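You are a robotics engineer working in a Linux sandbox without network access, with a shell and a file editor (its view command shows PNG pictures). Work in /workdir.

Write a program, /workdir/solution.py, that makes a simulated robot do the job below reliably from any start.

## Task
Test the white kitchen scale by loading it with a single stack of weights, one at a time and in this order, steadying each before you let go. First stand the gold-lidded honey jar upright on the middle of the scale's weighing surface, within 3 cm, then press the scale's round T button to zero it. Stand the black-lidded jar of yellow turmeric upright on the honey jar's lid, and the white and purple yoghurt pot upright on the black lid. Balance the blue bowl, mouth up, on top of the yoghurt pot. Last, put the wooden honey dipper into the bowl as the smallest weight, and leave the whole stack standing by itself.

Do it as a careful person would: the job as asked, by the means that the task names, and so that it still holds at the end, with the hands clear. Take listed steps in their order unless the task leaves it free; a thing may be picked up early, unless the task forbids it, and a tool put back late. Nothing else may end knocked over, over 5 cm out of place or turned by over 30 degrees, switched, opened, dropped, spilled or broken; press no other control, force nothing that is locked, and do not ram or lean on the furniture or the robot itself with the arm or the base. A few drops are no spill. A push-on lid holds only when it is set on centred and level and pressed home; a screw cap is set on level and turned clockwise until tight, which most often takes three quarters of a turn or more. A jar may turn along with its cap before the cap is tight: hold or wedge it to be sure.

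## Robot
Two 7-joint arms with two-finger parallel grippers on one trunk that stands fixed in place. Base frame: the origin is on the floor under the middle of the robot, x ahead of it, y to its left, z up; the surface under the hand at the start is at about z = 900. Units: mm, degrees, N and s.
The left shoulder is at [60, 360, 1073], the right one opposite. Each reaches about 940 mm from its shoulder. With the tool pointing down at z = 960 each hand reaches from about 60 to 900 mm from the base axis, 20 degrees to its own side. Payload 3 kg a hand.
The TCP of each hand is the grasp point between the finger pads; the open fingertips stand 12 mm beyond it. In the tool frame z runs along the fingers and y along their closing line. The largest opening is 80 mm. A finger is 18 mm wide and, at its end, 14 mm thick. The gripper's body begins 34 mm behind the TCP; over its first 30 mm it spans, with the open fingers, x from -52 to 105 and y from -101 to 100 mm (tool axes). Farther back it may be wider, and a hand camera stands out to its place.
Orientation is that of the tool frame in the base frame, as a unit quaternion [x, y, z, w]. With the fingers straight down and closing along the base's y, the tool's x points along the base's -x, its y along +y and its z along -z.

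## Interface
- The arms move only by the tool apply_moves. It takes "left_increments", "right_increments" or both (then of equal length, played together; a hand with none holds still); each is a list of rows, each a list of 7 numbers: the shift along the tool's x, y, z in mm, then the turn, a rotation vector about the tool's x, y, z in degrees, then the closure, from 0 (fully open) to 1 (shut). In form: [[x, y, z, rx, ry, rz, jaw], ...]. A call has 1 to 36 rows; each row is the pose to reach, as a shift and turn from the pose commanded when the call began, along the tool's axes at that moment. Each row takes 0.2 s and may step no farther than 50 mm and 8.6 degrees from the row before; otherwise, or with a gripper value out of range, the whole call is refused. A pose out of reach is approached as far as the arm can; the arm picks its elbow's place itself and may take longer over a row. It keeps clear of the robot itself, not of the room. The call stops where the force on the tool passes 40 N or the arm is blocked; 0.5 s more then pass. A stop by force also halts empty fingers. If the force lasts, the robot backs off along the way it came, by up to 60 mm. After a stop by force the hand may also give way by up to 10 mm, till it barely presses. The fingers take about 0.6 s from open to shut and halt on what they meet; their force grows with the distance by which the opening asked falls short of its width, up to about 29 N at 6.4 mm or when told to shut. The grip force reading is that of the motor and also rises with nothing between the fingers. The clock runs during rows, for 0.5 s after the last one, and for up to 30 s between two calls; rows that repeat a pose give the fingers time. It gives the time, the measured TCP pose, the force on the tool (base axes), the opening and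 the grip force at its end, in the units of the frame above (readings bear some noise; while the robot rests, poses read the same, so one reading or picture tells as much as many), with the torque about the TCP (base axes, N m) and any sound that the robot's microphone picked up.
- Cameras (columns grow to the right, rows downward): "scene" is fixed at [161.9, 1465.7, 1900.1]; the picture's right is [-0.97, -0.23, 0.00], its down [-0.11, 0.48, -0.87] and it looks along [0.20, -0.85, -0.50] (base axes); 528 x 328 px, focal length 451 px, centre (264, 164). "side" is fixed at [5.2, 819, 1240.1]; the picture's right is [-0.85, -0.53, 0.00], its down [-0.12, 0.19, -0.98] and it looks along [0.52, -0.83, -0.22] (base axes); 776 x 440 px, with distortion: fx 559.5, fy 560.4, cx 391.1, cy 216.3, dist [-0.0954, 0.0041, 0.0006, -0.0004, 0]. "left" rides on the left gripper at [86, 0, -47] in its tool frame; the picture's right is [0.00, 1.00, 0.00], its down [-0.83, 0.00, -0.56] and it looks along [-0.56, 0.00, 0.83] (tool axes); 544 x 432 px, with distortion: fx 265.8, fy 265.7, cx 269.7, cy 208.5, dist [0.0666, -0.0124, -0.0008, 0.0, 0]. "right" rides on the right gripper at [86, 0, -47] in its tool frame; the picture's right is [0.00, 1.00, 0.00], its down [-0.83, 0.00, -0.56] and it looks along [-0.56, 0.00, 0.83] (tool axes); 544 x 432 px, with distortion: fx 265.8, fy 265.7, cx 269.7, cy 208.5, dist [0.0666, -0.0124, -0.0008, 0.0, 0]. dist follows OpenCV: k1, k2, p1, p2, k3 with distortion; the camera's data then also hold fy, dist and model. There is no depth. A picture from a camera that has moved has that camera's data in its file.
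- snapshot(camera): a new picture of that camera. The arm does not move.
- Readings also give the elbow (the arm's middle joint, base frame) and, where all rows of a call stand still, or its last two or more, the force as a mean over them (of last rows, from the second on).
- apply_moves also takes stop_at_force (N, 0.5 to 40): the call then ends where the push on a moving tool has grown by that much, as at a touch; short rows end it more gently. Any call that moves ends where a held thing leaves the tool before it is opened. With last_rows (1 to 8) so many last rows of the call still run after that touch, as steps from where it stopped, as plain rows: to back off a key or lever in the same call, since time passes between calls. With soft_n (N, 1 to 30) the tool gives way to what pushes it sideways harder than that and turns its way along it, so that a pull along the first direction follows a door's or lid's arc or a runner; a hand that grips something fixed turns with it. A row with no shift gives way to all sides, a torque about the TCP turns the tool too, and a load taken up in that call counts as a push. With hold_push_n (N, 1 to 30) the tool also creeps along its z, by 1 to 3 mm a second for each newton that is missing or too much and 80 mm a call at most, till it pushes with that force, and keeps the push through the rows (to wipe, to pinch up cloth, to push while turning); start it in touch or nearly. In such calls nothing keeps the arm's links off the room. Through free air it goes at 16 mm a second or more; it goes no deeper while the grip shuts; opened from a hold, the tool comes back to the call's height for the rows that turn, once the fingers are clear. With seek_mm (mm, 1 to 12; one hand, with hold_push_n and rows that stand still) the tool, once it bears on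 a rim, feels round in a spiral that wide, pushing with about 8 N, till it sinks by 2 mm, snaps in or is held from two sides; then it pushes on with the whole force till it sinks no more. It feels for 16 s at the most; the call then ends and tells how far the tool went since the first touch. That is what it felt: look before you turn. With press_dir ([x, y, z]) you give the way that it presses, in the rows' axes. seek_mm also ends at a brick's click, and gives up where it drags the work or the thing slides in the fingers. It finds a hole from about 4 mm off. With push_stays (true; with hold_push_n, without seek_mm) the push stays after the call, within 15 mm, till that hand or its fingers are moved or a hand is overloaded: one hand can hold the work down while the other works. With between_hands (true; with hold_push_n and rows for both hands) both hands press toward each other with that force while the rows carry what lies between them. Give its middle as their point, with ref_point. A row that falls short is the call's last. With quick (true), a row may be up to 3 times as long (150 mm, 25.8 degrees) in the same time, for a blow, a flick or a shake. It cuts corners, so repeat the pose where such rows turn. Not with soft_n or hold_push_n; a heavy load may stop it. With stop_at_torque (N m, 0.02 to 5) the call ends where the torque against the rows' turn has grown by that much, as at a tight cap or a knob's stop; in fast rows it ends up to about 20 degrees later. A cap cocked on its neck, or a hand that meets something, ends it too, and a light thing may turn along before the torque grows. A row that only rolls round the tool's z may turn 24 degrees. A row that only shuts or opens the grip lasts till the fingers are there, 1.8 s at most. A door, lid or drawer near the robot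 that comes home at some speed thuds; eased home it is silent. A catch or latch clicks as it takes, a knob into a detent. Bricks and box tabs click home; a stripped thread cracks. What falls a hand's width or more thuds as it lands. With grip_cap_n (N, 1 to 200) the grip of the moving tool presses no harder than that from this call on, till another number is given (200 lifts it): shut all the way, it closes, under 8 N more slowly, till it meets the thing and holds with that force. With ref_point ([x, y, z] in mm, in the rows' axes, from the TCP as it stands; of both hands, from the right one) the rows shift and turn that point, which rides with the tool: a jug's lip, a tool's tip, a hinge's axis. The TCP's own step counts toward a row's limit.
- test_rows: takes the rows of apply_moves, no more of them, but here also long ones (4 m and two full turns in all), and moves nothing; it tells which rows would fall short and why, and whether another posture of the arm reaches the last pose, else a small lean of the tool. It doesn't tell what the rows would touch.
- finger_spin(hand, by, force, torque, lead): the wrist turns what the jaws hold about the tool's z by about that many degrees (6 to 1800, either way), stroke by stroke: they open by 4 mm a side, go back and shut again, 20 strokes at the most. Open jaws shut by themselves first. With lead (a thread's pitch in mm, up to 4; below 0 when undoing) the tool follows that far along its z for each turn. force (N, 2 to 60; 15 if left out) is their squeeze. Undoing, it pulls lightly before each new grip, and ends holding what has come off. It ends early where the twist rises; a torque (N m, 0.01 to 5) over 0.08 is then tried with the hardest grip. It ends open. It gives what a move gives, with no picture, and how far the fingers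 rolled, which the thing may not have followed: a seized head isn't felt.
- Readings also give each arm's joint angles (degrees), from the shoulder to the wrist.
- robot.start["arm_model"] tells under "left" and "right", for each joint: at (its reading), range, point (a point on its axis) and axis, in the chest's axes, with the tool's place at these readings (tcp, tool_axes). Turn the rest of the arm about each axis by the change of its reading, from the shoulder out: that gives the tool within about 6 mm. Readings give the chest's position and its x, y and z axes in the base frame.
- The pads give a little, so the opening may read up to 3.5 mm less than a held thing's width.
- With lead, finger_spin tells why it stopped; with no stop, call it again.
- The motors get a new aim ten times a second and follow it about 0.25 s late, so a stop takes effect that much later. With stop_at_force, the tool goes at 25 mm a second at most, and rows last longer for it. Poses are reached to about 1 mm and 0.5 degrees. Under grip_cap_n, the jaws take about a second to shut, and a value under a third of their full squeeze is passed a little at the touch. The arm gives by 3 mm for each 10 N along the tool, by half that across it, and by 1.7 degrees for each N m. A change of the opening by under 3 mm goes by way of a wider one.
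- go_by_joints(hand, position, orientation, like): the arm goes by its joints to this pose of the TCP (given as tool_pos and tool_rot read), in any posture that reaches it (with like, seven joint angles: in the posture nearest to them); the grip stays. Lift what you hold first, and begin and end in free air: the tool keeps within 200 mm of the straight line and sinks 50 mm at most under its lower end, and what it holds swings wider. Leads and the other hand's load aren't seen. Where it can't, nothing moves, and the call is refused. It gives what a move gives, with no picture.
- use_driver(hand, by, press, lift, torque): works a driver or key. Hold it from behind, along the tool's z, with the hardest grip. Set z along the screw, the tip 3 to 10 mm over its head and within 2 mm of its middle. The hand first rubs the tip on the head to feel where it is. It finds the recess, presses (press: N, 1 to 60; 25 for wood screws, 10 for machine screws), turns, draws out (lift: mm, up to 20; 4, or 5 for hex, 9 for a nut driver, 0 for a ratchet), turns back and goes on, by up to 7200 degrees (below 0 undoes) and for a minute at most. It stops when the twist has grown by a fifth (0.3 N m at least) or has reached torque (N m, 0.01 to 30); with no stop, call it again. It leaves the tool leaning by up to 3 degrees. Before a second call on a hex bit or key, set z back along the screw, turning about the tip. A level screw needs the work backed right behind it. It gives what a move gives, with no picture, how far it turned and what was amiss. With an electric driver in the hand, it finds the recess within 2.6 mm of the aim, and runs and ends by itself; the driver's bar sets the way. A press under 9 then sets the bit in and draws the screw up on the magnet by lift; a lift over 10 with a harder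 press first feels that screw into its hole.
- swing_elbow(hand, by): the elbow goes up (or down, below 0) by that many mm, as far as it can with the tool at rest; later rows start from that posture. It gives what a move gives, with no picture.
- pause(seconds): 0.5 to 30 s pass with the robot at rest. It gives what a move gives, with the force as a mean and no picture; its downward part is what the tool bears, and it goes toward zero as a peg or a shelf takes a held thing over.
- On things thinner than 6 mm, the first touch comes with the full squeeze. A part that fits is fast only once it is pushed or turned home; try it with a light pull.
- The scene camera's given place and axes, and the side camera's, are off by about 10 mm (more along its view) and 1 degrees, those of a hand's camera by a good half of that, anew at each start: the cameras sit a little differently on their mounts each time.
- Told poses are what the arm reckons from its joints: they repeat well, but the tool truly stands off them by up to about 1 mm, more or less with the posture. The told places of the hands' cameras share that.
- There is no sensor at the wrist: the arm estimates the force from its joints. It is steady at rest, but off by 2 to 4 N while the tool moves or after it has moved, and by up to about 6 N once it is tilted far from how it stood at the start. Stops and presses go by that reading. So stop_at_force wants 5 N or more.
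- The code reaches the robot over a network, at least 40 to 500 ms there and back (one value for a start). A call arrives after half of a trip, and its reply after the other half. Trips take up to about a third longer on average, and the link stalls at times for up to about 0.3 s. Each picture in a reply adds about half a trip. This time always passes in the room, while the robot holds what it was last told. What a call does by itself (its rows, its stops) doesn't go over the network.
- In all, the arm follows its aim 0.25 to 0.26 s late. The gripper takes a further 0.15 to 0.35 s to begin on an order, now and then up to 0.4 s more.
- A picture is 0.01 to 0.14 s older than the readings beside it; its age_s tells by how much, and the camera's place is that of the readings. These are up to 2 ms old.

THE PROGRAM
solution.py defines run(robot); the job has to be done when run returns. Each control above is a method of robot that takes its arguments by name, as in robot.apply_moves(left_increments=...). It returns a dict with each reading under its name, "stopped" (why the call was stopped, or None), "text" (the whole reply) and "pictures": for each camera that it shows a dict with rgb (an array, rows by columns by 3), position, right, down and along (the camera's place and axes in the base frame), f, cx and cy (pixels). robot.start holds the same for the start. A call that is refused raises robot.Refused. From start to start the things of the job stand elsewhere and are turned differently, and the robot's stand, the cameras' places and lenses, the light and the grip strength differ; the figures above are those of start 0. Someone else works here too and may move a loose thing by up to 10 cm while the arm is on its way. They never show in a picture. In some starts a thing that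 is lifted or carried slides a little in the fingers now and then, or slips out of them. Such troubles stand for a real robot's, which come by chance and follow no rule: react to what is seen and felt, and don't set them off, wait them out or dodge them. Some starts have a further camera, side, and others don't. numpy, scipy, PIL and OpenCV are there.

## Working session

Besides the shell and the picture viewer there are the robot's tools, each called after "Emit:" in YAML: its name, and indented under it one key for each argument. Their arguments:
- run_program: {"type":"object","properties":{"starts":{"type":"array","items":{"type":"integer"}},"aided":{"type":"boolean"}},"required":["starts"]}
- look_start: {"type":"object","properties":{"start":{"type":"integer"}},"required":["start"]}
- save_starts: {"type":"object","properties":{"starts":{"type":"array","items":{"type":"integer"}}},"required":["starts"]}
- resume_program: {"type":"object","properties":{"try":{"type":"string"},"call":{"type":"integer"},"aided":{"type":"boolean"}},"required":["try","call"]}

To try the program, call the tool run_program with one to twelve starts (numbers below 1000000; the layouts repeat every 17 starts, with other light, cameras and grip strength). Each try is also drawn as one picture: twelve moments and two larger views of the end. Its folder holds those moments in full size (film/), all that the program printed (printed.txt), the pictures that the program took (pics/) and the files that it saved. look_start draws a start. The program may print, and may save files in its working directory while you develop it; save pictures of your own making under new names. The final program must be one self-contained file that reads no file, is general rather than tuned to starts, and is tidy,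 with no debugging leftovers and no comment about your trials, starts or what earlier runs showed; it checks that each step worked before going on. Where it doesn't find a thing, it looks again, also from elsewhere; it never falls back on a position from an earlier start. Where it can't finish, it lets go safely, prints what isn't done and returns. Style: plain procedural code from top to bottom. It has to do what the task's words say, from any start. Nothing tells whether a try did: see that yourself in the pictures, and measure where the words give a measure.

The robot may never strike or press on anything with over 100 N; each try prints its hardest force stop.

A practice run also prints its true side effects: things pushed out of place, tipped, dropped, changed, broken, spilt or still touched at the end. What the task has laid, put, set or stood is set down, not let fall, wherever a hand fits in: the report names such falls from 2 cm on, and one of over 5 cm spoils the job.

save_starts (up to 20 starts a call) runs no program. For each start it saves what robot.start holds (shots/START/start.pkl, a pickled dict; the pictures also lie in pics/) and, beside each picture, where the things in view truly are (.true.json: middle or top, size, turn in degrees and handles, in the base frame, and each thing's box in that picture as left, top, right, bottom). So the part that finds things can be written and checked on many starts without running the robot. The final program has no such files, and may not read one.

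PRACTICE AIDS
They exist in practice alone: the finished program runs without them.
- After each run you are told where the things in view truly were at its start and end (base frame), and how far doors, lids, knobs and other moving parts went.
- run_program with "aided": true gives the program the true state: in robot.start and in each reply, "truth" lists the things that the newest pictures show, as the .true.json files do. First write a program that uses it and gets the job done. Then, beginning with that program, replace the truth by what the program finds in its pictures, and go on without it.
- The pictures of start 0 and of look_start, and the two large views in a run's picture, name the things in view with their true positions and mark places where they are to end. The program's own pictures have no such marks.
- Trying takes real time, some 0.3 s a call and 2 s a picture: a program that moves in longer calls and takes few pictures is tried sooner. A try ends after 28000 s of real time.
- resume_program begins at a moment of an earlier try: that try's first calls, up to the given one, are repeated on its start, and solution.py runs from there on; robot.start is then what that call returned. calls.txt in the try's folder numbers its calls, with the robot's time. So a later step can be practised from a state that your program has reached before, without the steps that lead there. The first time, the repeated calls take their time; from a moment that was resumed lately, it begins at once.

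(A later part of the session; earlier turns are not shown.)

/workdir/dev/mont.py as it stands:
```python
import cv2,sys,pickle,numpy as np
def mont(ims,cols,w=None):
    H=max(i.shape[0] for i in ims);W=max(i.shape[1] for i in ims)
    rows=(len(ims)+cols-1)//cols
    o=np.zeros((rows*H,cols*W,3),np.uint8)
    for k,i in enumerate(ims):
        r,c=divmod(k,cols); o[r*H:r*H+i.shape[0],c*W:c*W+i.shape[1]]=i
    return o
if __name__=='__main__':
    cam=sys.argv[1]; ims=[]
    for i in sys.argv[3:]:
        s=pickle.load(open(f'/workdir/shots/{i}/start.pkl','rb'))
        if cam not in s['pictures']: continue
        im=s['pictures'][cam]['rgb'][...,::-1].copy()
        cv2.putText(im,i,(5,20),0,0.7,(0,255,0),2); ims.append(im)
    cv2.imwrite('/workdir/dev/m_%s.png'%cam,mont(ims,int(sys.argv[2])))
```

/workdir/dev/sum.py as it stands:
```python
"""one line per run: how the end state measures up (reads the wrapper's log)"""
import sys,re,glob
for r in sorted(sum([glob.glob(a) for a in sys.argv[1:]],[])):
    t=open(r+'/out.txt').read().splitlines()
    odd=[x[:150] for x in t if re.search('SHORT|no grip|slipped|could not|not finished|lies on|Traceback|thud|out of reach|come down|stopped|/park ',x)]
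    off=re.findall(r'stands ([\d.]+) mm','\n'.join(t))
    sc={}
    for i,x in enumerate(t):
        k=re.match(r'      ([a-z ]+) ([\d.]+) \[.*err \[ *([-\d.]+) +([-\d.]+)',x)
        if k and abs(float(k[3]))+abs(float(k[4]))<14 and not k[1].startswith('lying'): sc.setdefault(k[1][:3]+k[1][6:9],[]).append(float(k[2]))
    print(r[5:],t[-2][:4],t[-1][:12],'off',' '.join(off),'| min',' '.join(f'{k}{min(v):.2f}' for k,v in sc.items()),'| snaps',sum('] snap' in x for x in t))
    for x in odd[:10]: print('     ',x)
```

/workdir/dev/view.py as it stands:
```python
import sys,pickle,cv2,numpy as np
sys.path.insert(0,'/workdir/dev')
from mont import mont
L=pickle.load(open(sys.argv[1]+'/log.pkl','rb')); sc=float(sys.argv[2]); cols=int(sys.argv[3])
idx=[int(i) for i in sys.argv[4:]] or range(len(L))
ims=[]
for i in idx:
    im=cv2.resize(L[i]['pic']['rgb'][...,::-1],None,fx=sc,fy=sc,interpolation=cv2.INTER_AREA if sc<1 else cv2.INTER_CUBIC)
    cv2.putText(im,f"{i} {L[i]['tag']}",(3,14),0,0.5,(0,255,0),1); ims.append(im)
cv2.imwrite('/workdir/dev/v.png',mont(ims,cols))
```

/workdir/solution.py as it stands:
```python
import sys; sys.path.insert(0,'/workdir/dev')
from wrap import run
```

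Emit:
run_program:
  starts: [309,120,315,316,317,318,319,320,321,322]
  aided: true

```text
start 309: the program ran to its end; ended at 341 s after 207 calls; force stops 0; side effects: none; picture: runs/035_start309/film.png
truly, at the start (base frame, mm): honey jar middle [427.0, -384.0, 948.0], turned 83.0 degrees; kitchen scale pan top [538.0, 0.0, 918.0], turned -90.0 degrees; kitchen scale tare button middle [434.0, -55.0, 919.0], slid to -0.0 (shut 0.0, open 2.0); turmeric jar middle [410.0, 169.0, 943.0], turned 168.0 degrees; lid middle [427.0, -384.0, 992.0], turned 83.0 degrees; yoghurt pot middle [384.0, 411.0, 934.0], turned -31.0 degrees; black jar lid middle [410.0, 169.0, 982.0], turned 168.0 degrees; cereal bowl middle [600.0, -233.0, 934.0], turned -90.0 degrees; honey dipper middle [877.0, -148.0, 908.0], turned -132.0 degrees; cooktop plus key middle [628.0, 426.0, 958.0], slid to -0.0 (shut 0.0, open 2.0); cooktop minus key middle [628.0, 477.0, 958.0], slid to -0.0 (shut 0.0, open 2.0); wooden spoon middle [730.0, 315.0, 908.0], turned 2.0 degrees; kitchen scale middle [520.0, 0.0, 909.0], turned -90.0 degrees; steel saucepan middle [780.0, 607.0, 1020.0], turned 106.0 degrees; tea strainer middle [615.0, -500.0, 924.0], turned 82.0 degrees; induction cooktop middle [765.0, 520.0, 929.0], turned -90.0 degrees
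truly, at the end (base frame, mm): honey jar middle [539.0, -1.0, 966.0], turned 83.0 degrees; kitchen scale pan top [538.0, 0.0, 918.0], turned -90.0 degrees; kitchen scale tare button middle [434.0, -55.0, 919.0], slid to -0.0 (shut 0.0, open 2.0); turmeric jar middle [539.0, -2.0, 1060.0], turned 169.0 degrees; lid middle [539.0, -1.0, 1010.0], turned 83.0 degrees; yoghurt pot middle [539.0, -1.0, 1141.0], turned -31.0 degrees; black jar lid middle [539.0, -2.0, 1099.0], turned 169.0 degrees; cereal bowl middle [536.0, 4.0, 1208.0], turned -87.0 degrees; honey dipper middle [538.0, 5.0, 1204.0], turned -145.0 degrees; cooktop plus key middle [628.0, 426.0, 958.0], slid to -0.0 (shut 0.0, open 2.0)
truly, parts that move: kitchen scale tare button slides from 0 (shut) to 2 (open) mm: -0 at the start, -0 to 1.5 on the way, -0 at the end; cooktop plus key slides from 0 (shut) to 2 (open) mm: -0 at the start, -0 to -0 on the way, -0 at the end; cooktop minus key slides from 0 (shut) to 2 (open) mm: -0 at the start, -0 to -0 on the way, -0 at the end; top drawer unit drawer slides from 0 (shut) to 475 (open) mm: 0 at the start, 0 to 0 on the way, 0 at the end; tea cupboard drawer slides from 0 (shut) to 475 (open) mm: 0 at the start, 0 to 0 on the way, 0 at the end; second drawer unit drawer slides from 0 (shut) to 475 (open) mm: 0 at the start, 0 to 0 on the way, 0 at the end; pan cupboard drawer slides from 0 (shut) to 475 (open) mm: 0 at the start, 0 to 0 on the way, 0 at the end; cooktop power key slides from 0 (shut) to 2 (open) mm: -0 at the start, -0 to -0 on the way, -0 at the end

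start 120: the program ran to its end; ended at 304 s after 186 calls; force stops 0; side effects: none; picture: runs/035_start120/film.png
truly, at the start (base frame, mm): honey jar middle [337.0, -388.0, 948.0], turned 175.0 degrees; kitchen scale pan top [488.0, 50.0, 918.0], turned -90.0 degrees; turmeric jar middle [617.0, 196.0, 943.0], turned -144.0 degrees; lid middle [337.0, -388.0, 992.0], turned 175.0 degrees; yoghurt pot middle [369.0, 286.0, 934.0], turned -123.0 degrees; black jar lid middle [617.0, 196.0, 982.0], turned -144.0 degrees; cereal bowl middle [550.0, -183.0, 934.0], turned -90.0 degrees; honey dipper middle [827.0, -98.0, 908.0], turned -132.0 degrees; glass mug middle [698.0, -450.0, 961.0], turned -125.0 degrees; tea strainer middle [565.0, -450.0, 924.0], turned 82.0 degrees; lid middle [920.0, -440.0, 1085.0], turned -100.0 degrees; cooktop plus key middle [578.0, 476.0, 958.0], slid to -0.0 (shut 0.0, open 2.0); wooden spoon middle [680.0, 365.0, 908.0], turned 2.0 degrees; cooktop minus key middle [578.0, 527.0, 958.0], slid to -0.0 (shut 0.0, open 2.0); glass milk bottle middle [920.0, -440.0, 994.0], turned -100.0 degrees; glass mug middle [790.0, 38.0, 969.0], turned -90.0 degrees
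truly, at the end (base frame, mm): honey jar middle [488.0, 50.0, 966.0], turned 176.0 degrees; kitchen scale pan top [488.0, 50.0, 918.0], turned -90.0 degrees; kitchen scale tare button middle [384.0, -5.0, 919.0], slid to -0.0 (shut 0.0, open 2.0); turmeric jar middle [488.0, 48.0, 1060.0], turned -145.0 degrees; lid middle [488.0, 50.0, 1010.0], turned 176.0 degrees; yoghurt pot middle [486.0, 49.0, 1141.0], turned -123.0 degrees; black jar lid middle [488.0, 48.0, 1099.0], turned -145.0 degrees; cereal bowl middle [487.0, 54.0, 1208.0], turned -88.0 degrees; honey dipper middle [487.0, 55.0, 1205.0], turned -135.0 degrees; cooktop plus key middle [578.0, 476.0, 958.0], slid to -0.0 (shut 0.0, open 2.0); cooktop minus key middle [578.0, 527.0, 958.0], slid to -0.0 (shut 0.0, open 2.0); tea strainer middle [565.0, -450.0, 924.0], turned 82.0 degrees; teaspoon middle [350.0, -600.0, 907.0], turned -90.0 degrees
truly, parts that move: cooktop plus key slides from 0 (shut) to 2 (open) mm: -0 at the start, -0 to -0 on the way, -0 at the end; cooktop minus key slides from 0 (shut) to 2 (open) mm: -0 at the start, -0 to -0 on the way, -0 at the end; kitchen scale tare button slides from 0 (shut) to 2 (open) mm: -0 at the start, -0 to 1.6 on the way, -0 at the end; top drawer unit drawer slides from 0 (shut) to 475 (open) mm: 0 at the start, 0 to 0 on the way, 0 at the end; tea cupboard drawer slides from 0 (shut) to 475 (open) mm: 0 at the start, 0 to 0 on the way, 0 at the end; second drawer unit drawer slides from 0 (shut) to 475 (open) mm: 0 at the start, 0 to 0 on the way, 0 at the end; cooktop power key slides from 0 (shut) to 2 (open) mm: -0 at the start, -0 to -0 on the way, -0 at the end

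start 315: the program ran to its end; ended at 332 s after 300 calls; force stops 0; side effects: none; picture: runs/035_start315/film.png
truly, at the start (base frame, mm): honey jar middle [449.0, -399.0, 948.0], turned -63.0 degrees; kitchen scale pan top [538.0, 0.0, 918.0], turned -90.0 degrees; kitchen scale tare button middle [434.0, -55.0, 919.0], slid to -0.0 (shut 0.0, open 2.0); turmeric jar middle [524.0, 264.0, 943.0], turned -113.0 degrees; lid middle [449.0, -399.0, 992.0], turned -62.0 degrees; yoghurt pot middle [368.0, 388.0, 934.0], turned -104.0 degrees; black jar lid middle [524.0, 264.0, 982.0], turned -113.0 degrees; cereal bowl middle [600.0, -233.0, 934.0], turned -90.0 degrees; honey dipper middle [877.0, -148.0, 908.0], turned -132.0 degrees; cooktop plus key middle [628.0, 426.0, 958.0], slid to -0.0 (shut 0.0, open 2.0); kitchen scale middle [520.0, 0.0, 909.0], turned -90.0 degrees; cooktop minus key middle [628.0, 477.0, 958.0], slid to -0.0 (shut 0.0, open 2.0); wooden spoon middle [730.0, 315.0, 908.0], turned 2.0 degrees; tea strainer middle [615.0, -500.0, 924.0], turned 82.0 degrees
truly, at the end (base frame, mm): honey jar middle [449.0, -399.0, 948.0], turned -63.0 degrees; kitchen scale pan top [538.0, 0.0, 918.0], turned -90.0 degrees; kitchen scale tare button middle [434.0, -55.0, 919.0], slid to -0.0 (shut 0.0, open 2.0); turmeric jar middle [524.0, 264.0, 943.0], turned -113.0 degrees; lid middle [449.0, -399.0, 992.0], turned -62.0 degrees; yoghurt pot middle [368.0, 388.0, 934.0], turned -104.0 degrees; black jar lid middle [524.0, 264.0, 982.0], turned -113.0 degrees; cereal bowl middle [600.0, -233.0, 934.0], turned -90.0 degrees; honey dipper middle [877.0, -148.0, 908.0], turned -132.0 degrees; cooktop plus key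 middle [628.0, 426.0, 958.0], slid to -0.0 (shut 0.0, open 2.0); cooktop minus key middle [628.0, 477.0, 958.0], slid to -0.0 (shut 0.0, open 2.0)
truly, parts that move: kitchen scale tare button slides from 0 (shut) to 2 (open) mm: -0 at the start, -0 to -0 on the way, -0 at the end; cooktop plus key slides from 0 (shut) to 2 (open) mm: -0 at the start, -0 to -0 on the way, -0 at the end; cooktop minus key slides from 0 (shut) to 2 (open) mm: -0 at the start, -0 to -0 on the way, -0 at the end; top drawer unit drawer slides from 0 (shut) to 475 (open) mm: 0 at the start, 0 to 0 on the way, 0 at the end; cooktop power key slides from 0 (shut) to 2 (open) mm: -0 at the start, -0 to -0 on the way, -0 at the end

start 316: the program ran to its end; ended at 337 s after 183 calls; force stops 0; side effects: none; picture: runs/035_start316/film.png
truly, at the start (base frame, mm): honey jar middle [308.0, -227.0, 948.0], turned -142.0 degrees; kitchen scale pan top [488.0, 50.0, 918.0], turned -90.0 degrees; kitchen scale tare button middle [384.0, -5.0, 919.0], slid to -0.0 (shut 0.0, open 2.0); turmeric jar middle [563.0, 286.0, 943.0], turned 92.0 degrees; lid middle [308.0, -227.0, 992.0], turned -142.0 degrees; yoghurt pot middle [362.0, 303.0, 934.0], turned 35.0 degrees; black jar lid middle [563.0, 286.0, 982.0], turned 92.0 degrees; cereal bowl middle [550.0, -183.0, 934.0], turned -90.0 degrees; honey dipper middle [827.0, -98.0, 908.0], turned -132.0 degrees; glass mug middle [790.0, 38.0, 969.0], turned -90.0 degrees; cooktop plus key middle [578.0, 476.0, 958.0], slid to -0.0 (shut 0.0, open 2.0); wooden spoon middle [680.0, 365.0, 908.0], turned 2.0 degrees; cooktop minus key middle [578.0, 527.0, 958.0], slid to -0.0 (shut 0.0, open 2.0); glass mug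 middle [698.0, -450.0, 961.0], turned -125.0 degrees; dried flower middle [744.0, 154.0, 921.0], turned -90.0 degrees; tea strainer middle [565.0, -450.0, 924.0], turned 82.0 degrees
truly, at the end (base frame, mm): honey jar middle [488.0, 50.0, 966.0], turned -142.0 degrees; kitchen scale pan top [488.0, 50.0, 918.0], turned -90.0 degrees; kitchen scale tare button middle [384.0, -5.0, 919.0], slid to -0.0 (shut 0.0, open 2.0); turmeric jar middle [486.0, 51.0, 1060.0], turned 92.0 degrees; lid middle [488.0, 50.0, 1010.0], turned -142.0 degrees; yoghurt pot middle [488.0, 52.0, 1141.0], turned 35.0 degrees; black jar lid middle [486.0, 51.0, 1099.0], turned 92.0 degrees; cereal bowl middle [493.0, 56.0, 1208.0], turned -85.0 degrees; honey dipper middle [499.0, 61.0, 1205.0], turned -138.0 degrees; cooktop plus key middle [578.0, 476.0, 958.0], slid to -0.0 (shut 0.0, open 2.0); cooktop minus key middle [578.0, 527.0, 958.0], slid to -0.0 (shut 0.0, open 2.0); tea strainer middle [565.0, -450.0, 924.0], turned 82.0 degrees; teaspoon middle [350.0, -600.0, 907.0], turned -90.0 degrees
truly, parts that move: kitchen scale tare button slides from 0 (shut) to 2 (open) mm: -0 at the start, -0 to 1.6 on the way, -0 at the end; cooktop plus key slides from 0 (shut) to 2 (open) mm: -0 at the start, -0 to -0 on the way, -0 at the end; cooktop minus key slides from 0 (shut) to 2 (open) mm: -0 at the start, -0 to -0 on the way, -0 at the end; top drawer unit drawer slides from 0 (shut) to 475 (open) mm: 0 at the start, 0 to 0 on the way, 0 at the end; tea cupboard drawer slides from 0 (shut) to 475 (open) mm: 0 at the start, 0 to 0 on the way, 0 at the end; second drawer unit drawer slides from 0 (shut) to 475 (open) mm: 0 at the start, 0 to 0 on the way, 0 at the end

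start 317: the program ran to its end; ended at 303 s after 184 calls; force stops 0; side effects: none; picture: runs/035_start317/film.png
truly, at the start (base frame, mm): honey jar middle [387.0, -97.0, 948.0], turned -105.0 degrees; kitchen scale pan top [488.0, 50.0, 918.0], turned -90.0 degrees; kitchen scale tare button middle [384.0, -5.0, 919.0], slid to -0.0 (shut 0.0, open 2.0); turmeric jar middle [517.0, 274.0, 943.0], turned -58.0 degrees; lid middle [387.0, -97.0, 992.0], turned -105.0 degrees; yoghurt pot middle [383.0, 271.0, 934.0], turned -21.0 degrees; black jar lid middle [517.0, 274.0, 982.0], turned -58.0 degrees; cereal bowl middle [550.0, -183.0, 934.0], turned -90.0 degrees; honey dipper middle [827.0, -98.0, 908.0], turned -132.0 degrees; cooktop plus key middle [578.0, 476.0, 958.0], slid to -0.0 (shut 0.0, open 2.0); wooden spoon middle [680.0, 365.0, 908.0], turned 2.0 degrees; cooktop minus key middle [578.0, 527.0, 958.0], slid to -0.0 (shut 0.0, open 2.0); dried flower middle [744.0, 154.0, 921.0], turned -90.0 degrees; dried flower middle [794.0, 175.0, 922.0], turned -90.0 degrees; kitchen scale middle [470.0, 50.0, 909.0], turned -90.0 degrees; glass mug middle [790.0, 38.0, 969.0], turned -90.0 degrees
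truly, at the end (base frame, mm): honey jar middle [490.0, 49.0, 966.0], turned -104.0 degrees; kitchen scale pan top [488.0, 50.0, 918.0], turned -90.0 degrees; kitchen scale tare button middle [384.0, -5.0, 919.0], slid to -0.0 (shut 0.0, open 2.0); turmeric jar middle [488.0, 51.0, 1060.0], turned -59.0 degrees; lid middle [490.0, 49.0, 1010.0], turned -104.0 degrees; yoghurt pot middle [487.0, 49.0, 1141.0], turned -23.0 degrees; black jar lid middle [488.0, 51.0, 1099.0], turned -59.0 degrees; cereal bowl middle [486.0, 53.0, 1208.0], turned -87.0 degrees; honey dipper middle [493.0, 61.0, 1206.0], turned -133.0 degrees; cooktop plus key middle [578.0, 476.0, 958.0], slid to -0.0 (shut 0.0, open 2.0); cooktop minus key middle [578.0, 527.0, 958.0], slid to -0.0 (shut 0.0, open 2.0); tea strainer middle [565.0, -450.0, 924.0], turned 82.0 degrees; teaspoon middle [350.0, -600.0, 907.0], turned -90.0 degrees
truly, parts that move: kitchen scale tare button slides from 0 (shut) to 2 (open) mm: -0 at the start, -0 to 1.6 on the way, -0 at the end; cooktop plus key slides from 0 (shut) to 2 (open) mm: -0 at the start, -0 to -0 on the way, -0 at the end; cooktop minus key slides from 0 (shut) to 2 (open) mm: -0 at the start, -0 to -0 on the way, -0 at the end; top drawer unit drawer slides from 0 (shut) to 475 (open) mm: 0 at the start, 0 to 0 on the way, 0 at the end; second drawer unit drawer slides from 0 (shut) to 475 (open) mm: 0 at the start, 0 to 0 on the way, 0 at the end; tea cupboard drawer slides from 0 (shut) to 475 (open) mm: 0 at the start, 0 to 0 on the way, 0 at the end

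start 318: the program ran to its end; ended at 329 s after 193 calls; force stops 0; side effects: none; picture: runs/035_start318/film.png
truly, at the start (base frame, mm): honey jar middle [396.0, -98.0, 948.0], turned -141.0 degrees; kitchen scale pan top [538.0, 50.0, 918.0], turned -90.0 degrees; kitchen scale tare button middle [434.0, -5.0, 919.0], slid to -0.0 (shut 0.0, open 2.0); turmeric jar middle [565.0, 236.0, 943.0], turned -23.0 degrees; lid middle [396.0, -98.0, 992.0], turned -141.0 degrees; yoghurt pot middle [345.0, 73.0, 934.0], turned 66.0 degrees; black jar lid middle [565.0, 236.0, 982.0], turned -23.0 degrees; cereal bowl middle [600.0, -183.0, 934.0], turned -90.0 degrees; honey dipper middle [877.0, -98.0, 908.0], turned -132.0 degrees; kitchen scale middle [520.0, 50.0, 909.0], turned -90.0 degrees; cooktop plus key middle [628.0, 476.0, 958.0], slid to -0.0 (shut 0.0, open 2.0)
truly, at the end (base frame, mm): honey jar middle [539.0, 51.0, 966.0], turned -141.0 degrees; kitchen scale pan top [538.0, 50.0, 918.0], turned -90.0 degrees; kitchen scale tare button middle [434.0, -5.0, 919.0], slid to -0.0 (shut 0.0, open 2.0); turmeric jar middle [537.0, 51.0, 1060.0], turned -24.0 degrees; lid middle [539.0, 51.0, 1010.0], turned -141.0 degrees; yoghurt pot middle [538.0, 51.0, 1141.0], turned 66.0 degrees; black jar lid middle [537.0, 51.0, 1099.0], turned -24.0 degrees; cereal bowl middle [537.0, 54.0, 1208.0], turned -85.0 degrees; honey dipper middle [542.0, 60.0, 1205.0], turned -142.0 degrees; cooktop plus key middle [628.0, 476.0, 958.0], slid to -0.0 (shut 0.0, open 2.0); teaspoon middle [400.0, -600.0, 907.0], turned -90.0 degrees
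truly, parts that move: kitchen scale tare button slides from 0 (shut) to 2 (open) mm: -0 at the start, -0 to 1.5 on the way, -0 at the end; cooktop plus key slides from 0 (shut) to 2 (open) mm: -0 at the start, -0 to -0 on the way, -0 at the end; cooktop minus key slides from 0 (shut) to 2 (open) mm: -0 at the start, -0 to -0 on the way, -0 at the end; top drawer unit drawer slides from 0 (shut) to 475 (open) mm: 0 at the start, 0 to 0 on the way, 0 at the end; second drawer unit drawer slides from 0 (shut) to 475 (open) mm: 0 at the start, 0 to 0 on the way, 0 at the end; tea cupboard drawer slides from 0 (shut) to 475 (open) mm: 0 at the start, 0 to 0 on the way, 0 at the end

start 319: the program ran to its end; ended at 300 s after 185 calls; force stops 0; side effects: none; picture: runs/035_start319/film.png
truly, at the start (base frame, mm): honey jar middle [449.0, -395.0, 948.0], turned -8.0 degrees; kitchen scale pan top [588.0, -50.0, 918.0], turned -90.0 degrees; kitchen scale tare button middle [484.0, -105.0, 919.0], slid to -0.0 (shut 0.0, open 2.0); turmeric jar middle [545.0, 262.0, 943.0], turned -104.0 degrees; lid middle [449.0, -395.0, 992.0], turned -8.0 degrees; yoghurt pot middle [585.0, 95.0, 934.0], turned 154.0 degrees; black jar lid middle [545.0, 262.0, 982.0], turned -105.0 degrees; cereal bowl middle [650.0, -283.0, 934.0], turned -90.0 degrees; honey dipper middle [927.0, -198.0, 908.0], turned -132.0 degrees; kitchen scale middle [570.0, -50.0, 909.0], turned -90.0 degrees; tea strainer middle [665.0, -550.0, 924.0], turned 82.0 degrees; cooktop plus key middle [678.0, 376.0, 958.0], slid to -0.0 (shut 0.0, open 2.0); cooktop minus key middle [678.0, 427.0, 958.0], slid to -0.0 (shut 0.0, open 2.0); wooden spoon middle [780.0, 265.0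, 908.0], turned 2.0 degrees; glass mug middle [798.0, -550.0, 961.0], turned -125.0 degrees; dried flower middle [844.0, 54.0, 921.0], turned -90.0 degrees
truly, at the end (base frame, mm): honey jar middle [589.0, -50.0, 966.0], turned -8.0 degrees; kitchen scale pan top [588.0, -50.0, 918.0], turned -90.0 degrees; kitchen scale tare button middle [484.0, -105.0, 919.0], slid to -0.0 (shut 0.0, open 2.0); turmeric jar middle [589.0, -50.0, 1060.0], turned -105.0 degrees; lid middle [589.0, -50.0, 1010.0], turned -8.0 degrees; yoghurt pot middle [587.0, -51.0, 1141.0], turned -161.0 degrees; black jar lid middle [589.0, -50.0, 1099.0], turned -105.0 degrees; cereal bowl middle [587.0, -54.0, 1208.0], turned -89.0 degrees; honey dipper middle [589.0, -53.0, 1204.0], turned -149.0 degrees
truly, parts that move: kitchen scale tare button slides from 0 (shut) to 2 (open) mm: -0 at the start, -0 to 1.6 on the way, -0 at the end; cooktop plus key slides from 0 (shut) to 2 (open) mm: -0 at the start, -0 to -0 on the way, -0 at the end; cooktop minus key slides from 0 (shut) to 2 (open) mm: -0 at the start, -0 to -0 on the way, -0 at the end; cooktop power key slides from 0 (shut) to 2 (open) mm: -0 at the start, -0 to -0 on the way, -0 at the end; top drawer unit drawer slides from 0 (shut) to 475 (open) mm: 0 at the start, 0 to 0 on the way, 0 at the end; tea cupboard drawer slides from 0 (shut) to 475 (open) mm: 0 at the start, 0 to 0 on the way, 0 at the end; second drawer unit drawer slides from 0 (shut) to 475 (open) mm: 0 at the start, 0 to 0 on the way, 0 at the end; pan cupboard drawer slides from 0 (shut) to 475 (open) mm: 0 at the start, 0 to 0 on the way, 0 at the end

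start 320: the program ran to its end; ended at 303 s after 194 calls; force stops 0; side effects: none; picture: runs/035_start320/film.png
truly, at the start (base frame, mm): honey jar middle [350.0, -103.0, 948.0], turned 18.0 degrees; kitchen scale pan top [488.0, 50.0, 918.0], turned -90.0 degrees; kitchen scale tare button middle [384.0, -5.0, 919.0], slid to -0.0 (shut 0.0, open 2.0); turmeric jar middle [572.0, 224.0, 943.0], turned -15.0 degrees; lid middle [350.0, -103.0, 992.0], turned 18.0 degrees; yoghurt pot middle [431.0, 425.0, 934.0], turned 162.0 degrees; black jar lid middle [572.0, 224.0, 982.0], turned -16.0 degrees; cereal bowl middle [550.0, -183.0, 934.0], turned -90.0 degrees; honey dipper middle [827.0, -98.0, 908.0], turned -132.0 degrees; kitchen scale middle [470.0, 50.0, 909.0], turned -90.0 degrees; cooktop plus key middle [578.0, 476.0, 958.0], slid to -0.0 (shut 0.0, open 2.0); glass mug middle [790.0, 38.0, 969.0], turned -90.0 degrees; tea strainer middle [565.0, -450.0, 924.0], turned 82.0 degrees; glass mug middle [698.0, -450.0, 961.0], turned -125.0 degrees; wooden spoon middle [680.0, 365.0, 908.0], turned 2.0 degrees; cooktop minus key middle [578.0, 527.0, 958.0], slid to -0.0 (shut 0.0, open 2.0)
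truly, at the end (base frame, mm): honey jar middle [489.0, 49.0, 966.0], turned 19.0 degrees; kitchen scale pan top [488.0, 50.0, 918.0], turned -90.0 degrees; kitchen scale tare button middle [384.0, -5.0, 919.0], slid to -0.0 (shut 0.0, open 2.0); turmeric jar middle [490.0, 48.0, 1060.0], turned -15.0 degrees; lid middle [489.0, 49.0, 1010.0], turned 19.0 degrees; yoghurt pot middle [489.0, 47.0, 1141.0], turned 162.0 degrees; black jar lid middle [490.0, 48.0, 1099.0], turned -15.0 degrees; cereal bowl middle [490.0, 48.0, 1208.0], turned -88.0 degrees; honey dipper middle [492.0, 47.0, 1205.0], turned -137.0 degrees; cooktop plus key middle [578.0, 476.0, 958.0], slid to -0.0 (shut 0.0, open 2.0); cooktop minus key middle [578.0, 527.0, 958.0], slid to -0.0 (shut 0.0, open 2.0); tea strainer middle [565.0, -450.0, 924.0], turned 82.0 degrees; teaspoon middle [350.0, -600.0, 907.0], turned -90.0 degrees
truly, parts that move: kitchen scale tare button slides from 0 (shut) to 2 (open) mm: -0 at the start, -0 to 1.6 on the way, -0 at the end; cooktop plus key slides from 0 (shut) to 2 (open) mm: -0 at the start, -0 to -0 on the way, -0 at the end; cooktop minus key slides from 0 (shut) to 2 (open) mm: -0 at the start, -0 to -0 on the way, -0 at the end; top drawer unit drawer slides from 0 (shut) to 475 (open) mm: 0 at the start, 0 to 0 on the way, 0 at the end; second drawer unit drawer slides from 0 (shut) to 475 (open) mm: 0 at the start, 0 to 0 on the way, 0 at the end; cooktop power key slides from 0 (shut) to 2 (open) mm: -0 at the start, -0 to -0 on the way, -0 at the end; tea cupboard drawer slides from 0 (shut) to 475 (open) mm: 0 at the start, 0 to 0 on the way, 0 at the end

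start 321: the program ran to its end; ended at 435 s after 248 calls; force stops 0; side effects: none; picture: runs/035_start321/film.png
truly, at the start (base frame, mm): honey jar middle [505.0, -195.0, 948.0], turned -47.0 degrees; kitchen scale pan top [588.0, 50.0, 918.0], turned -90.0 degrees; kitchen scale tare button middle [484.0, -5.0, 919.0], slid to -0.0 (shut 0.0, open 2.0); turmeric jar middle [614.0, 209.0, 943.0], turned -57.0 degrees; lid middle [505.0, -195.0, 992.0], turned -47.0 degrees; yoghurt pot middle [430.0, 308.0, 934.0], turned 109.0 degrees; black jar lid middle [614.0, 209.0, 982.0], turned -57.0 degrees; cereal bowl middle [650.0, -183.0, 934.0], turned -90.0 degrees; honey dipper middle [927.0, -98.0, 908.0], turned -132.0 degrees; kitchen scale middle [570.0, 50.0, 909.0], turned -90.0 degrees; tea strainer middle [665.0, -450.0, 924.0], turned 82.0 degrees; cooktop plus key middle [678.0, 476.0, 958.0], slid to -0.0 (shut 0.0, open 2.0); glass mug middle [798.0, -450.0, 961.0], turned -125.0 degrees; glass mug middle [890.0, 38.0, 969.0], turned -90.0 degrees; wooden spoon middle [780.0, 365.0, 908.0], turned 2.0 degrees; dried flower middle [844.0, 154.0, 921.0], turned -90.0 degrees
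truly, at the end (base frame, mm): honey jar middle [588.0, 50.0, 966.0], turned -50.0 degrees; kitchen scale pan top [588.0, 50.0, 918.0], turned -90.0 degrees; kitchen scale tare button middle [484.0, -5.0, 919.0], slid to -0.0 (shut 0.0, open 2.0); turmeric jar middle [585.0, 49.0, 1060.0], turned -72.0 degrees; lid middle [588.0, 50.0, 1010.0], turned -50.0 degrees; yoghurt pot middle [587.0, 49.0, 1141.0], turned 109.0 degrees; black jar lid middle [585.0, 49.0, 1099.0], turned -72.0 degrees; cereal bowl middle [587.0, 51.0, 1208.0], turned -86.0 degrees; honey dipper middle [594.0, 57.0, 1205.0], turned -146.0 degrees
truly, parts that move: kitchen scale tare button slides from 0 (shut) to 2 (open) mm: -0 at the start, -0 to 1.5 on the way, -0 at the end; cooktop plus key slides from 0 (shut) to 2 (open) mm: -0 at the start, -0 to -0 on the way, -0 at the end; cooktop minus key slides from 0 (shut) to 2 (open) mm: -0 at the start, -0 to -0 on the way, -0 at the end; top drawer unit drawer slides from 0 (shut) to 475 (open) mm: 0 at the start, 0 to 0 on the way, 0 at the end; second drawer unit drawer slides from 0 (shut) to 475 (open) mm: 0 at the start, 0 to 0 on the way, 0 at the end

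start 322: the program ran to its end; ended at 353 s after 183 calls; force stops 0; side effects: none; picture: runs/035_start322/film.png
truly, at the start (base frame, mm): honey jar middle [353.0, -235.0, 948.0], turned 4.0 degrees; kitchen scale pan top [538.0, 50.0, 918.0], turned -90.0 degrees; kitchen scale tare button middle [434.0, -5.0, 919.0], slid to -0.0 (shut 0.0, open 2.0); turmeric jar middle [717.0, 202.0, 943.0], turned 85.0 degrees; lid middle [353.0, -235.0, 992.0], turned 4.0 degrees; yoghurt pot middle [421.0, 281.0, 934.0], turned 69.0 degrees; black jar lid middle [717.0, 202.0, 982.0], turned 85.0 degrees; cereal bowl middle [600.0, -183.0, 934.0], turned -90.0 degrees; honey dipper middle [877.0, -98.0, 908.0], turned -132.0 degrees; tea strainer middle [615.0, -450.0, 924.0], turned 82.0 degrees; cooktop plus key middle [628.0, 476.0, 958.0], slid to -0.0 (shut 0.0, open 2.0); wooden spoon middle [730.0, 365.0, 908.0], turned 2.0 degrees; glass mug middle [748.0, -450.0, 961.0], turned -125.0 degrees; dried flower middle [794.0, 154.0, 921.0], turned -90.0 degrees; kitchen scale middle [520.0, 50.0, 909.0], turned -90.0 degrees; glass mug middle [840.0, 38.0, 969.0], turned -90.0 degrees
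truly, at the end (base frame, mm): honey jar middle [540.0, 50.0, 966.0], turned 3.0 degrees; kitchen scale pan top [538.0, 50.0, 918.0], turned -90.0 degrees; kitchen scale tare button middle [434.0, -5.0, 919.0], slid to -0.0 (shut 0.0, open 2.0); turmeric jar middle [540.0, 50.0, 1060.0], turned 84.0 degrees; lid middle [540.0, 50.0, 1010.0], turned 3.0 degrees; yoghurt pot middle [541.0, 51.0, 1141.0], turned 69.0 degrees; black jar lid middle [539.0, 50.0, 1099.0], turned 84.0 degrees; cereal bowl middle [537.0, 55.0, 1208.0], turned -87.0 degrees; honey dipper middle [540.0, 58.0, 1205.0], turned -140.0 degrees; cooktop plus key middle [628.0, 476.0, 958.0], slid to -0.0 (shut 0.0, open 2.0); teaspoon middle [400.0, -600.0, 907.0], turned -90.0 degrees
truly, parts that move: kitchen scale tare button slides from 0 (shut) to 2 (open) mm: -0 at the start, -0 to 1.5 on the way, -0 at the end; cooktop plus key slides from 0 (shut) to 2 (open) mm: -0 at the start, -0 to -0 on the way, -0 at the end; cooktop minus key slides from 0 (shut) to 2 (open) mm: -0 at the start, -0 to -0 on the way, -0 at the end; top drawer unit drawer slides from 0 (shut) to 475 (open) mm: 0 at the start, 0 to 0 on the way, 0 at the end; tea cupboard drawer slides from 0 (shut) to 475 (open) mm: 0 at the start, 0 to 0 on the way, 0 at the end; second drawer unit drawer slides from 0 (shut) to 475 (open) mm: 0 at the start, 0 to 0 on the way, 0 at the end
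```

```bash
cd /workdir; cp dev/main.py solution.py; python3 dev/sum.py 'runs/035*'; cut -c1-170 runs/035_start315/out.txt | head -120; tail -3 runs/035_start315/out.txt; python3 dev/view.py runs/035_start315 1 3 0 1 2 3 4 5 6 7 8
```

```text
035_start120 done clock 304.3  off 1.1 0.8 1.5 4.0 | min but0.85 honjar0.88 turic 0.68 yogt p0.96 bow0.81 dip0.85 dip in0.60 | snaps 40
035_start309 done clock 341.0  off 0.7 0.4 1.7 3.0 | min but0.92 honjar0.81 turic 0.90 yogt p0.97 bow0.81 dip0.83 dip in0.75 | snaps 45
      [93] set_down/travel/<genexpr>/glide left [ 410.1  170.1 1071.5] w 0.0 F [0.8, 0.7, 1.5] stopped in row 8 (left hand): the held thing left the tool; t
      the turmeric jar slipped out of the fingers
035_start315 not  clock 332.4  off  | min but0.52 | snaps 101
      not finished: the scale was not found; still to be placed: honey jar, turmeric jar, yoghurt pot, bowl, dipper
035_start316 done clock 337.3  off 1.3 1.0 5.7 4.2 | min but0.93 honjar0.84 turic 0.96 yogt p0.89 bow0.81 dip1.00 dip in0.57 | snaps 39
035_start317 done clock 303.0  off 0.9 0.7 1.5 3.6 | min but0.94 honjar0.90 turic 0.98 yogt p0.96 bow0.81 dip1.01 dip in0.62 | snaps 39
035_start318 done clock 329.2  off 1.4 0.9 0.8 2.8 | min but0.94 honjar0.90 turic 0.98 yogt p0.94 bow0.77 dip0.67 dip in0.68 | snaps 42
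035_start319 done clock 300.4  off 1.0 1.0 3.9 1.7 | min but0.90 honjar0.91 turic 0.95 yogt p0.94 bow0.70 dip0.95 dip in0.71 | snaps 39
      [20] SHORT left [ 510.9 -170.9 1106.4  -70.    20.     0. ] -> [ 499.6 -158.3 1106.9  -70.    20.    -0.4]
035_start320 done clock 303.4  off 0.7 0.7 2.4 1.1 | min but0.92 honjar0.86 turic 0.95 yogt p0.94 bow0.80 dip0.96 dip in0.66 | snaps 42
      no grip on the bowl; looking again
035_start321 done clock 435.2  off 2.4 0.8 0.2 2.4 | min but0.93 honjar0.00 turic 0.93 yogt p0.93 bow0.79 dip0.90 dip in0.75 | snaps 50
      [55] set_down/travel/<genexpr>/glide right [ 503.7 -195.  1108.7] w 0.0 F [0.0, 0.9, 1.2]  thud
      [56] set_down/travel/<genexpr>/glide right [ 503.7 -194.9 1109.1] w 0.0 F [0.0, 0.5, 1.1] stopped in row 1 (right hand): the held thing left the tool;
      the honey jar slipped out of the fingers
      the honey jar lies on its side; standing it up
      no grip on the bowl; looking again
035_start322 done clock 352.9  off 1.6 0.4 1.5 3.7 | min but0.94 honjar0.87 turic 0.71 yogt p0.95 bow0.79 dip1.04 dip in0.63 | snaps 39
[2] snap #0 left survey/snap at [ 430.4  300.2 1295.1]
[4] snap #1 left survey/snap at [ 559.6  300.1 1294.9]
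[7] snap #2 right survey/snap at [ 429.8 -299.6 1295.9]
[9] snap #3 right survey/snap at [ 560.8 -300.8 1293.8]
[13] snap #4 right search/measure/look_at/snap at [ 491.7  -36.  1086.5]
      button 0.84 [444.7   3.3 920. ]  err [10.7 58.3]
[16] snap #5 right search/measure/look_at/snap at [ 504.7   26.9 1086.8]
      button 0.87 [444.8   5.2 920. ]  err [10.8 60.2]
[19] snap #6 right find_scale/see_scale/look_at/snap at [ 505.    29.2 1106.5]
      button 0.88 [444.9   5.9 920. ]  err [10.9 60.9]
      scale 0.06 [447.4   9.1 918. ] 47 
[22] snap #7 right find_scale/see_scale/look_at/snap at [ 466.1   -1.7 1112.8]
      button 0.82 [440.8  -0.2 920. ]  err [ 6.8 54.8]
      scale 0.07 [441.6   0.7 918. ] 45 
[25] snap #8 right find_scale/see_scale/look_at/snap at [ 455.7   25.6 1114.2]
      button 0.88 [443.8  12.  920. ]  err [ 9.8 67. ]
      scale 0.07 [442.9  13.1 918. ] 46 
[28] snap #9 right find_scale/search/look_at/snap at [ 491.   -36.2 1156.1]
      button 0.88 [444.7   4.  920. ]  err [10.7 59. ]
[31] snap #10 right search/measure/look_at/snap at [ 504.1   28.3 1087.2]
      button 0.90 [441.9 -55.5 920. ]  err [ 7.9 -0.5]
[34] snap #11 right search/measure/look_at/snap at [ 504.   -33.8 1085.1]
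      button 0.84 [442.2 -57.7 920. ]  err [ 8.2 -2.7]
[37] snap #12 right find_scale/see_scale/look_at/snap at [ 503.3  -36.4 1106.5]
      button 0.84 [442.1 -57.8 920. ]  err [ 8.1 -2.8]
      scale 0.84 [441.3 -59.9 918. ] -1 
[40] snap #13 left find_scale/calibrate/snap at [ 515.3  127.1 1215.6]
      button 0.95 [430.4 -55.5 920. ]  err [-3.6 -0.5]
[42] snap #14 left find_scale/calibrate/snap at [ 468.7 -128.6 1106.5]
      button 0.96 [433.3 -52.2 920. ]  err [-0.7  2.8]
[44] snap #15 left find_scale/calibrate/snap at [ 511.5   17.4 1107.6]
      button 0.95 [430.2 -53.  920. ]  err [-3.8  2. ]
[46] snap #16 left find_scale/calibrate/snap at [ 421.5  -52.6 1073. ]
      button 0.94 [430.8 -53.2 920. ]  err [-3.2  1.8]
[48] snap #17 left find_scale/calibrate/snap at [ 390.4    4.3 1091.5]
      button 0.97 [432.4 -56.1 920. ]  err [-1.6 -1.1]
[50] snap #18 left find_scale/calibrate/snap at [ 575.4   54.4 1216.3]
      button 0.96 [430.9 -56.  920. ]  err [-3.1 -1. ]
[53] snap #19 right find_scale/calibrate/snap at [ 507.1 -239.  1216.8]
      button 0.83 [440.6 -18.8 920. ]  err [ 6.6 36.2]
[55] snap #20 right find_scale/calibrate/snap at [ 459.2   16.2 1107.2]
      button 0.96 [440.6 -49.5 920. ]  err [6.6 5.5]
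[57] snap #21 right find_scale/calibrate/snap at [ 503.4 -129.3 1108. ]
      button 0.62 [443.6 -59.6 920. ]  err [ 9.6 -4.6]
[59] snap #22 right find_scale/calibrate/snap at [ 413.6  -59.3 1072.6]
      button 0.52 [441.4 -59.7 920. ]  err [ 7.4 -4.7]
[61] snap #23 right find_scale/calibrate/snap at [ 380.6 -116.1 1091.9]
      button 0.74 [428.3 -19.2 920. ]  err [-5.7 35.8]
[63] snap #24 right find_scale/calibrate/snap at [ 567.5 -167.7 1215.4]
      button 0.83 [436.9 -64.9 920. ]  err [ 2.9 -9.9]
[65] snap #25 right find_scale/calibrate/snap at [ 490.5  -54.3 1070.9]
      button 0.83 [440.3 -60.4 920. ]  err [ 6.3 -5.4]
[68] snap #26 right find_scale/see_scale/look_at/snap at [ 512.6  -26.3 1106.4]
      button 0.87 [453.9   9.2 920. ]  err [19.9 64.2]
      scale 0.04 [454.2   7.6 918. ] 54 
[71] snap #27 right find_scale/see_scale/look_at/snap at [ 472.2  -55.5 1112.9]
      button 0.85 [450.1   0.6 920. ]  err [16.1 55.6]
      scale 0.02 [445.5  -3.6 918. ] 16 
[74] snap #28 right find_scale/see_scale/look_at/snap at [ 462.2  -27.8 1112.8]
      button 0.83 [452.3  18.9 920. ]  err [18.3 73.9]
      scale 0.11 [453.   19.2 918. ] 79 
      button 0.84 [442.  -57.7 920. ]  err [ 8.  -2.7]
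[77] snap #29 right search/measure/look_at/snap at [ 503.6  -36.9 1087.1]
      button 0.81 [449.2  -3.8 920. ]  err [15.2 51.2]
[80] snap #30 right search/measure/look_at/snap at [ 509.2   20.4 1085.5]
      button 0.86 [450.7  13.5 920. ]  err [16.7 68.5]
[83] snap #31 right search/measure/look_at/snap at [ 510.3   37.4 1087. ]
      button 0.88 [450.1  12.8 920. ]  err [16.1 67.8]
[86] snap #32 right find_scale/see_scale/look_at/snap at [ 510.4   37.  1107.2]
      button 0.88 [450.2   9.  920. ]  err [16.2 64. ]
      scale 0.05 [448.7   6.9 918. ] 44 
[89] snap #33 right find_scale/see_scale/look_at/snap at [ 472.3    5.9 1112. ]
      button 0.91 [445.8  -1.8 920. ]  err [11.8 53.2]
      scale 0.05 [446.5   3.1 918. ] 46 
[92] snap #34 right find_scale/see_scale/look_at/snap at [ 460.3   32.6 1113.6]
      button 0.85 [447.8  19.4 920. ]  err [13.8 74.4]
      scale 0.03 [443.2  20.1 918. ] 78 
[95] snap #35 right find_scale/search/look_at/snap at [ 493.8 -273.1 1246.8]
      button 0.80 [454.8 -92.4 920. ]  err [ 20.8 -37.4]
[98] snap #36 right search/measure/look_at/snap at [ 516.   -72.6 1086.4]
      button 0.85 [450.3 -50.8 920. ]  err [16.3  4.2]
[101] snap #37 right search/measure/look_at/snap at [ 511.4  -29.7 1086.7]
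      button 0.81 [447.6 -52.7 920. ]  err [13.6  2.3]
[104] snap #38 right find_scale/see_scale/look_at/snap at [ 509.   -31.1 1106.8]
      button 0.83 [454.    8.7 920. ]  err [20.  63.7]
      scale 0.04 [446.5   6.9 918. ] 53 
[107] snap #39 right find_scale/see_scale/look_at/snap at [ 467.8  -60.9 1112.7]
      button 0.88 [450.8   0.5 920. ]  err [16.8 55.5]
      scale 0.03 [443.7  -1.8 918. ] 16 
[110] snap #40 right find_scale/see_scale/look_at/snap at [ 459.9  -33.2 1113.2]
      button 0.82 [452.8  18.2 920. ]  err [18.8 73.2]
      scale 0.10 [452.6  19.5 918. ] 79 
      button 0.73 [459.3 -38.3 920. ]  err [25.3 16.7]
[113] snap #41 right search/measure/look_at/snap at [ 520.2  -17.8 1086.1]
      button 0.93 [446.2 -53.1 920. ]  err [12.2  1.9]
[116] snap #42 right search/measure/look_at/snap at [ 507.3  -31.1 1086.2]
      button 0.82 [447.9 -52.9 920. ]  err [13.9  2.1]
[119] snap #43 right find_scale/see_scale/look_at/snap at [ 508.3  -31.3 1106.9]
      button 0.83 [454.4   8.7 920. ]  err [20.4 63.7]
      scale 0.04 [449.4   3.3 918. ] 52 
[122] snap #44 right find_scale/see_scale/look_at/snap at [ 469.6  -61.6 1112.8]
      button 0.88 [450.8   1.2 920. ]  err [16.8 56.2]
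      scale 0.03 [447.7   3.6 918. ] 177 
[125] snap #45 right find_scale/see_scale/look_at/snap at [ 459.7  -32.7 1113.2]
      button 0.80 [452.7  18.6 920. ]  err [18.7 73.6]
      scale 0.11 [450.9  19.6 918. ] 78 
[128] snap #46 right find_scale/search/look_at/snap at [ 668.7 -281.  1250.6]
      button 0.07 [ 635. -120.  920.]  err [201. -65.]
[132] snap #47 left find_scale/search/look_at/snap at [ 495.3  273.4 1246.6]
      button 0.88 [433.5 -54.  920. ]  err [-0.5  1. ]
[136] snap #48 right search/measure/look_at/snap at [ 494.6  -33.1 1084.6]
      button 0.88 [449.2 -52.9 920. ]  err [15.2  2.1]
[139] snap #49 right search/measure/look_at/snap at [ 511.   -32.7 1087.2]
      button 0.81 [454.1  12.5 920. ]  err [20.1 67.5]
[142] snap #50 right search/measure/look_at/snap at [ 513.8   36.6 1086.4]
      button 0.88 [449.9  12.9 920. ]  err [15.9 67.9]
[145] snap #51 right find_scale/see_scale/look_at/snap at [ 509.7   37.2 1105.9]
      button 0.88 [450.3   9.3 920. ]  err [16.3 64.3]
      scale 0.05 [449.8   4.5 918. ] 43 
[148] snap #52 right find_scale/see_scale/look_at/snap at [ 471.8    5.3 1113.4]
      button 0.23 [810.2 497.1 920. ]  err [376.2 552.1]
not finished: the scale was not found; still to be placed: honey jar, turmeric jar, yoghurt pot, bowl, dipper
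clock 332.4 cpu 23.723144945
```

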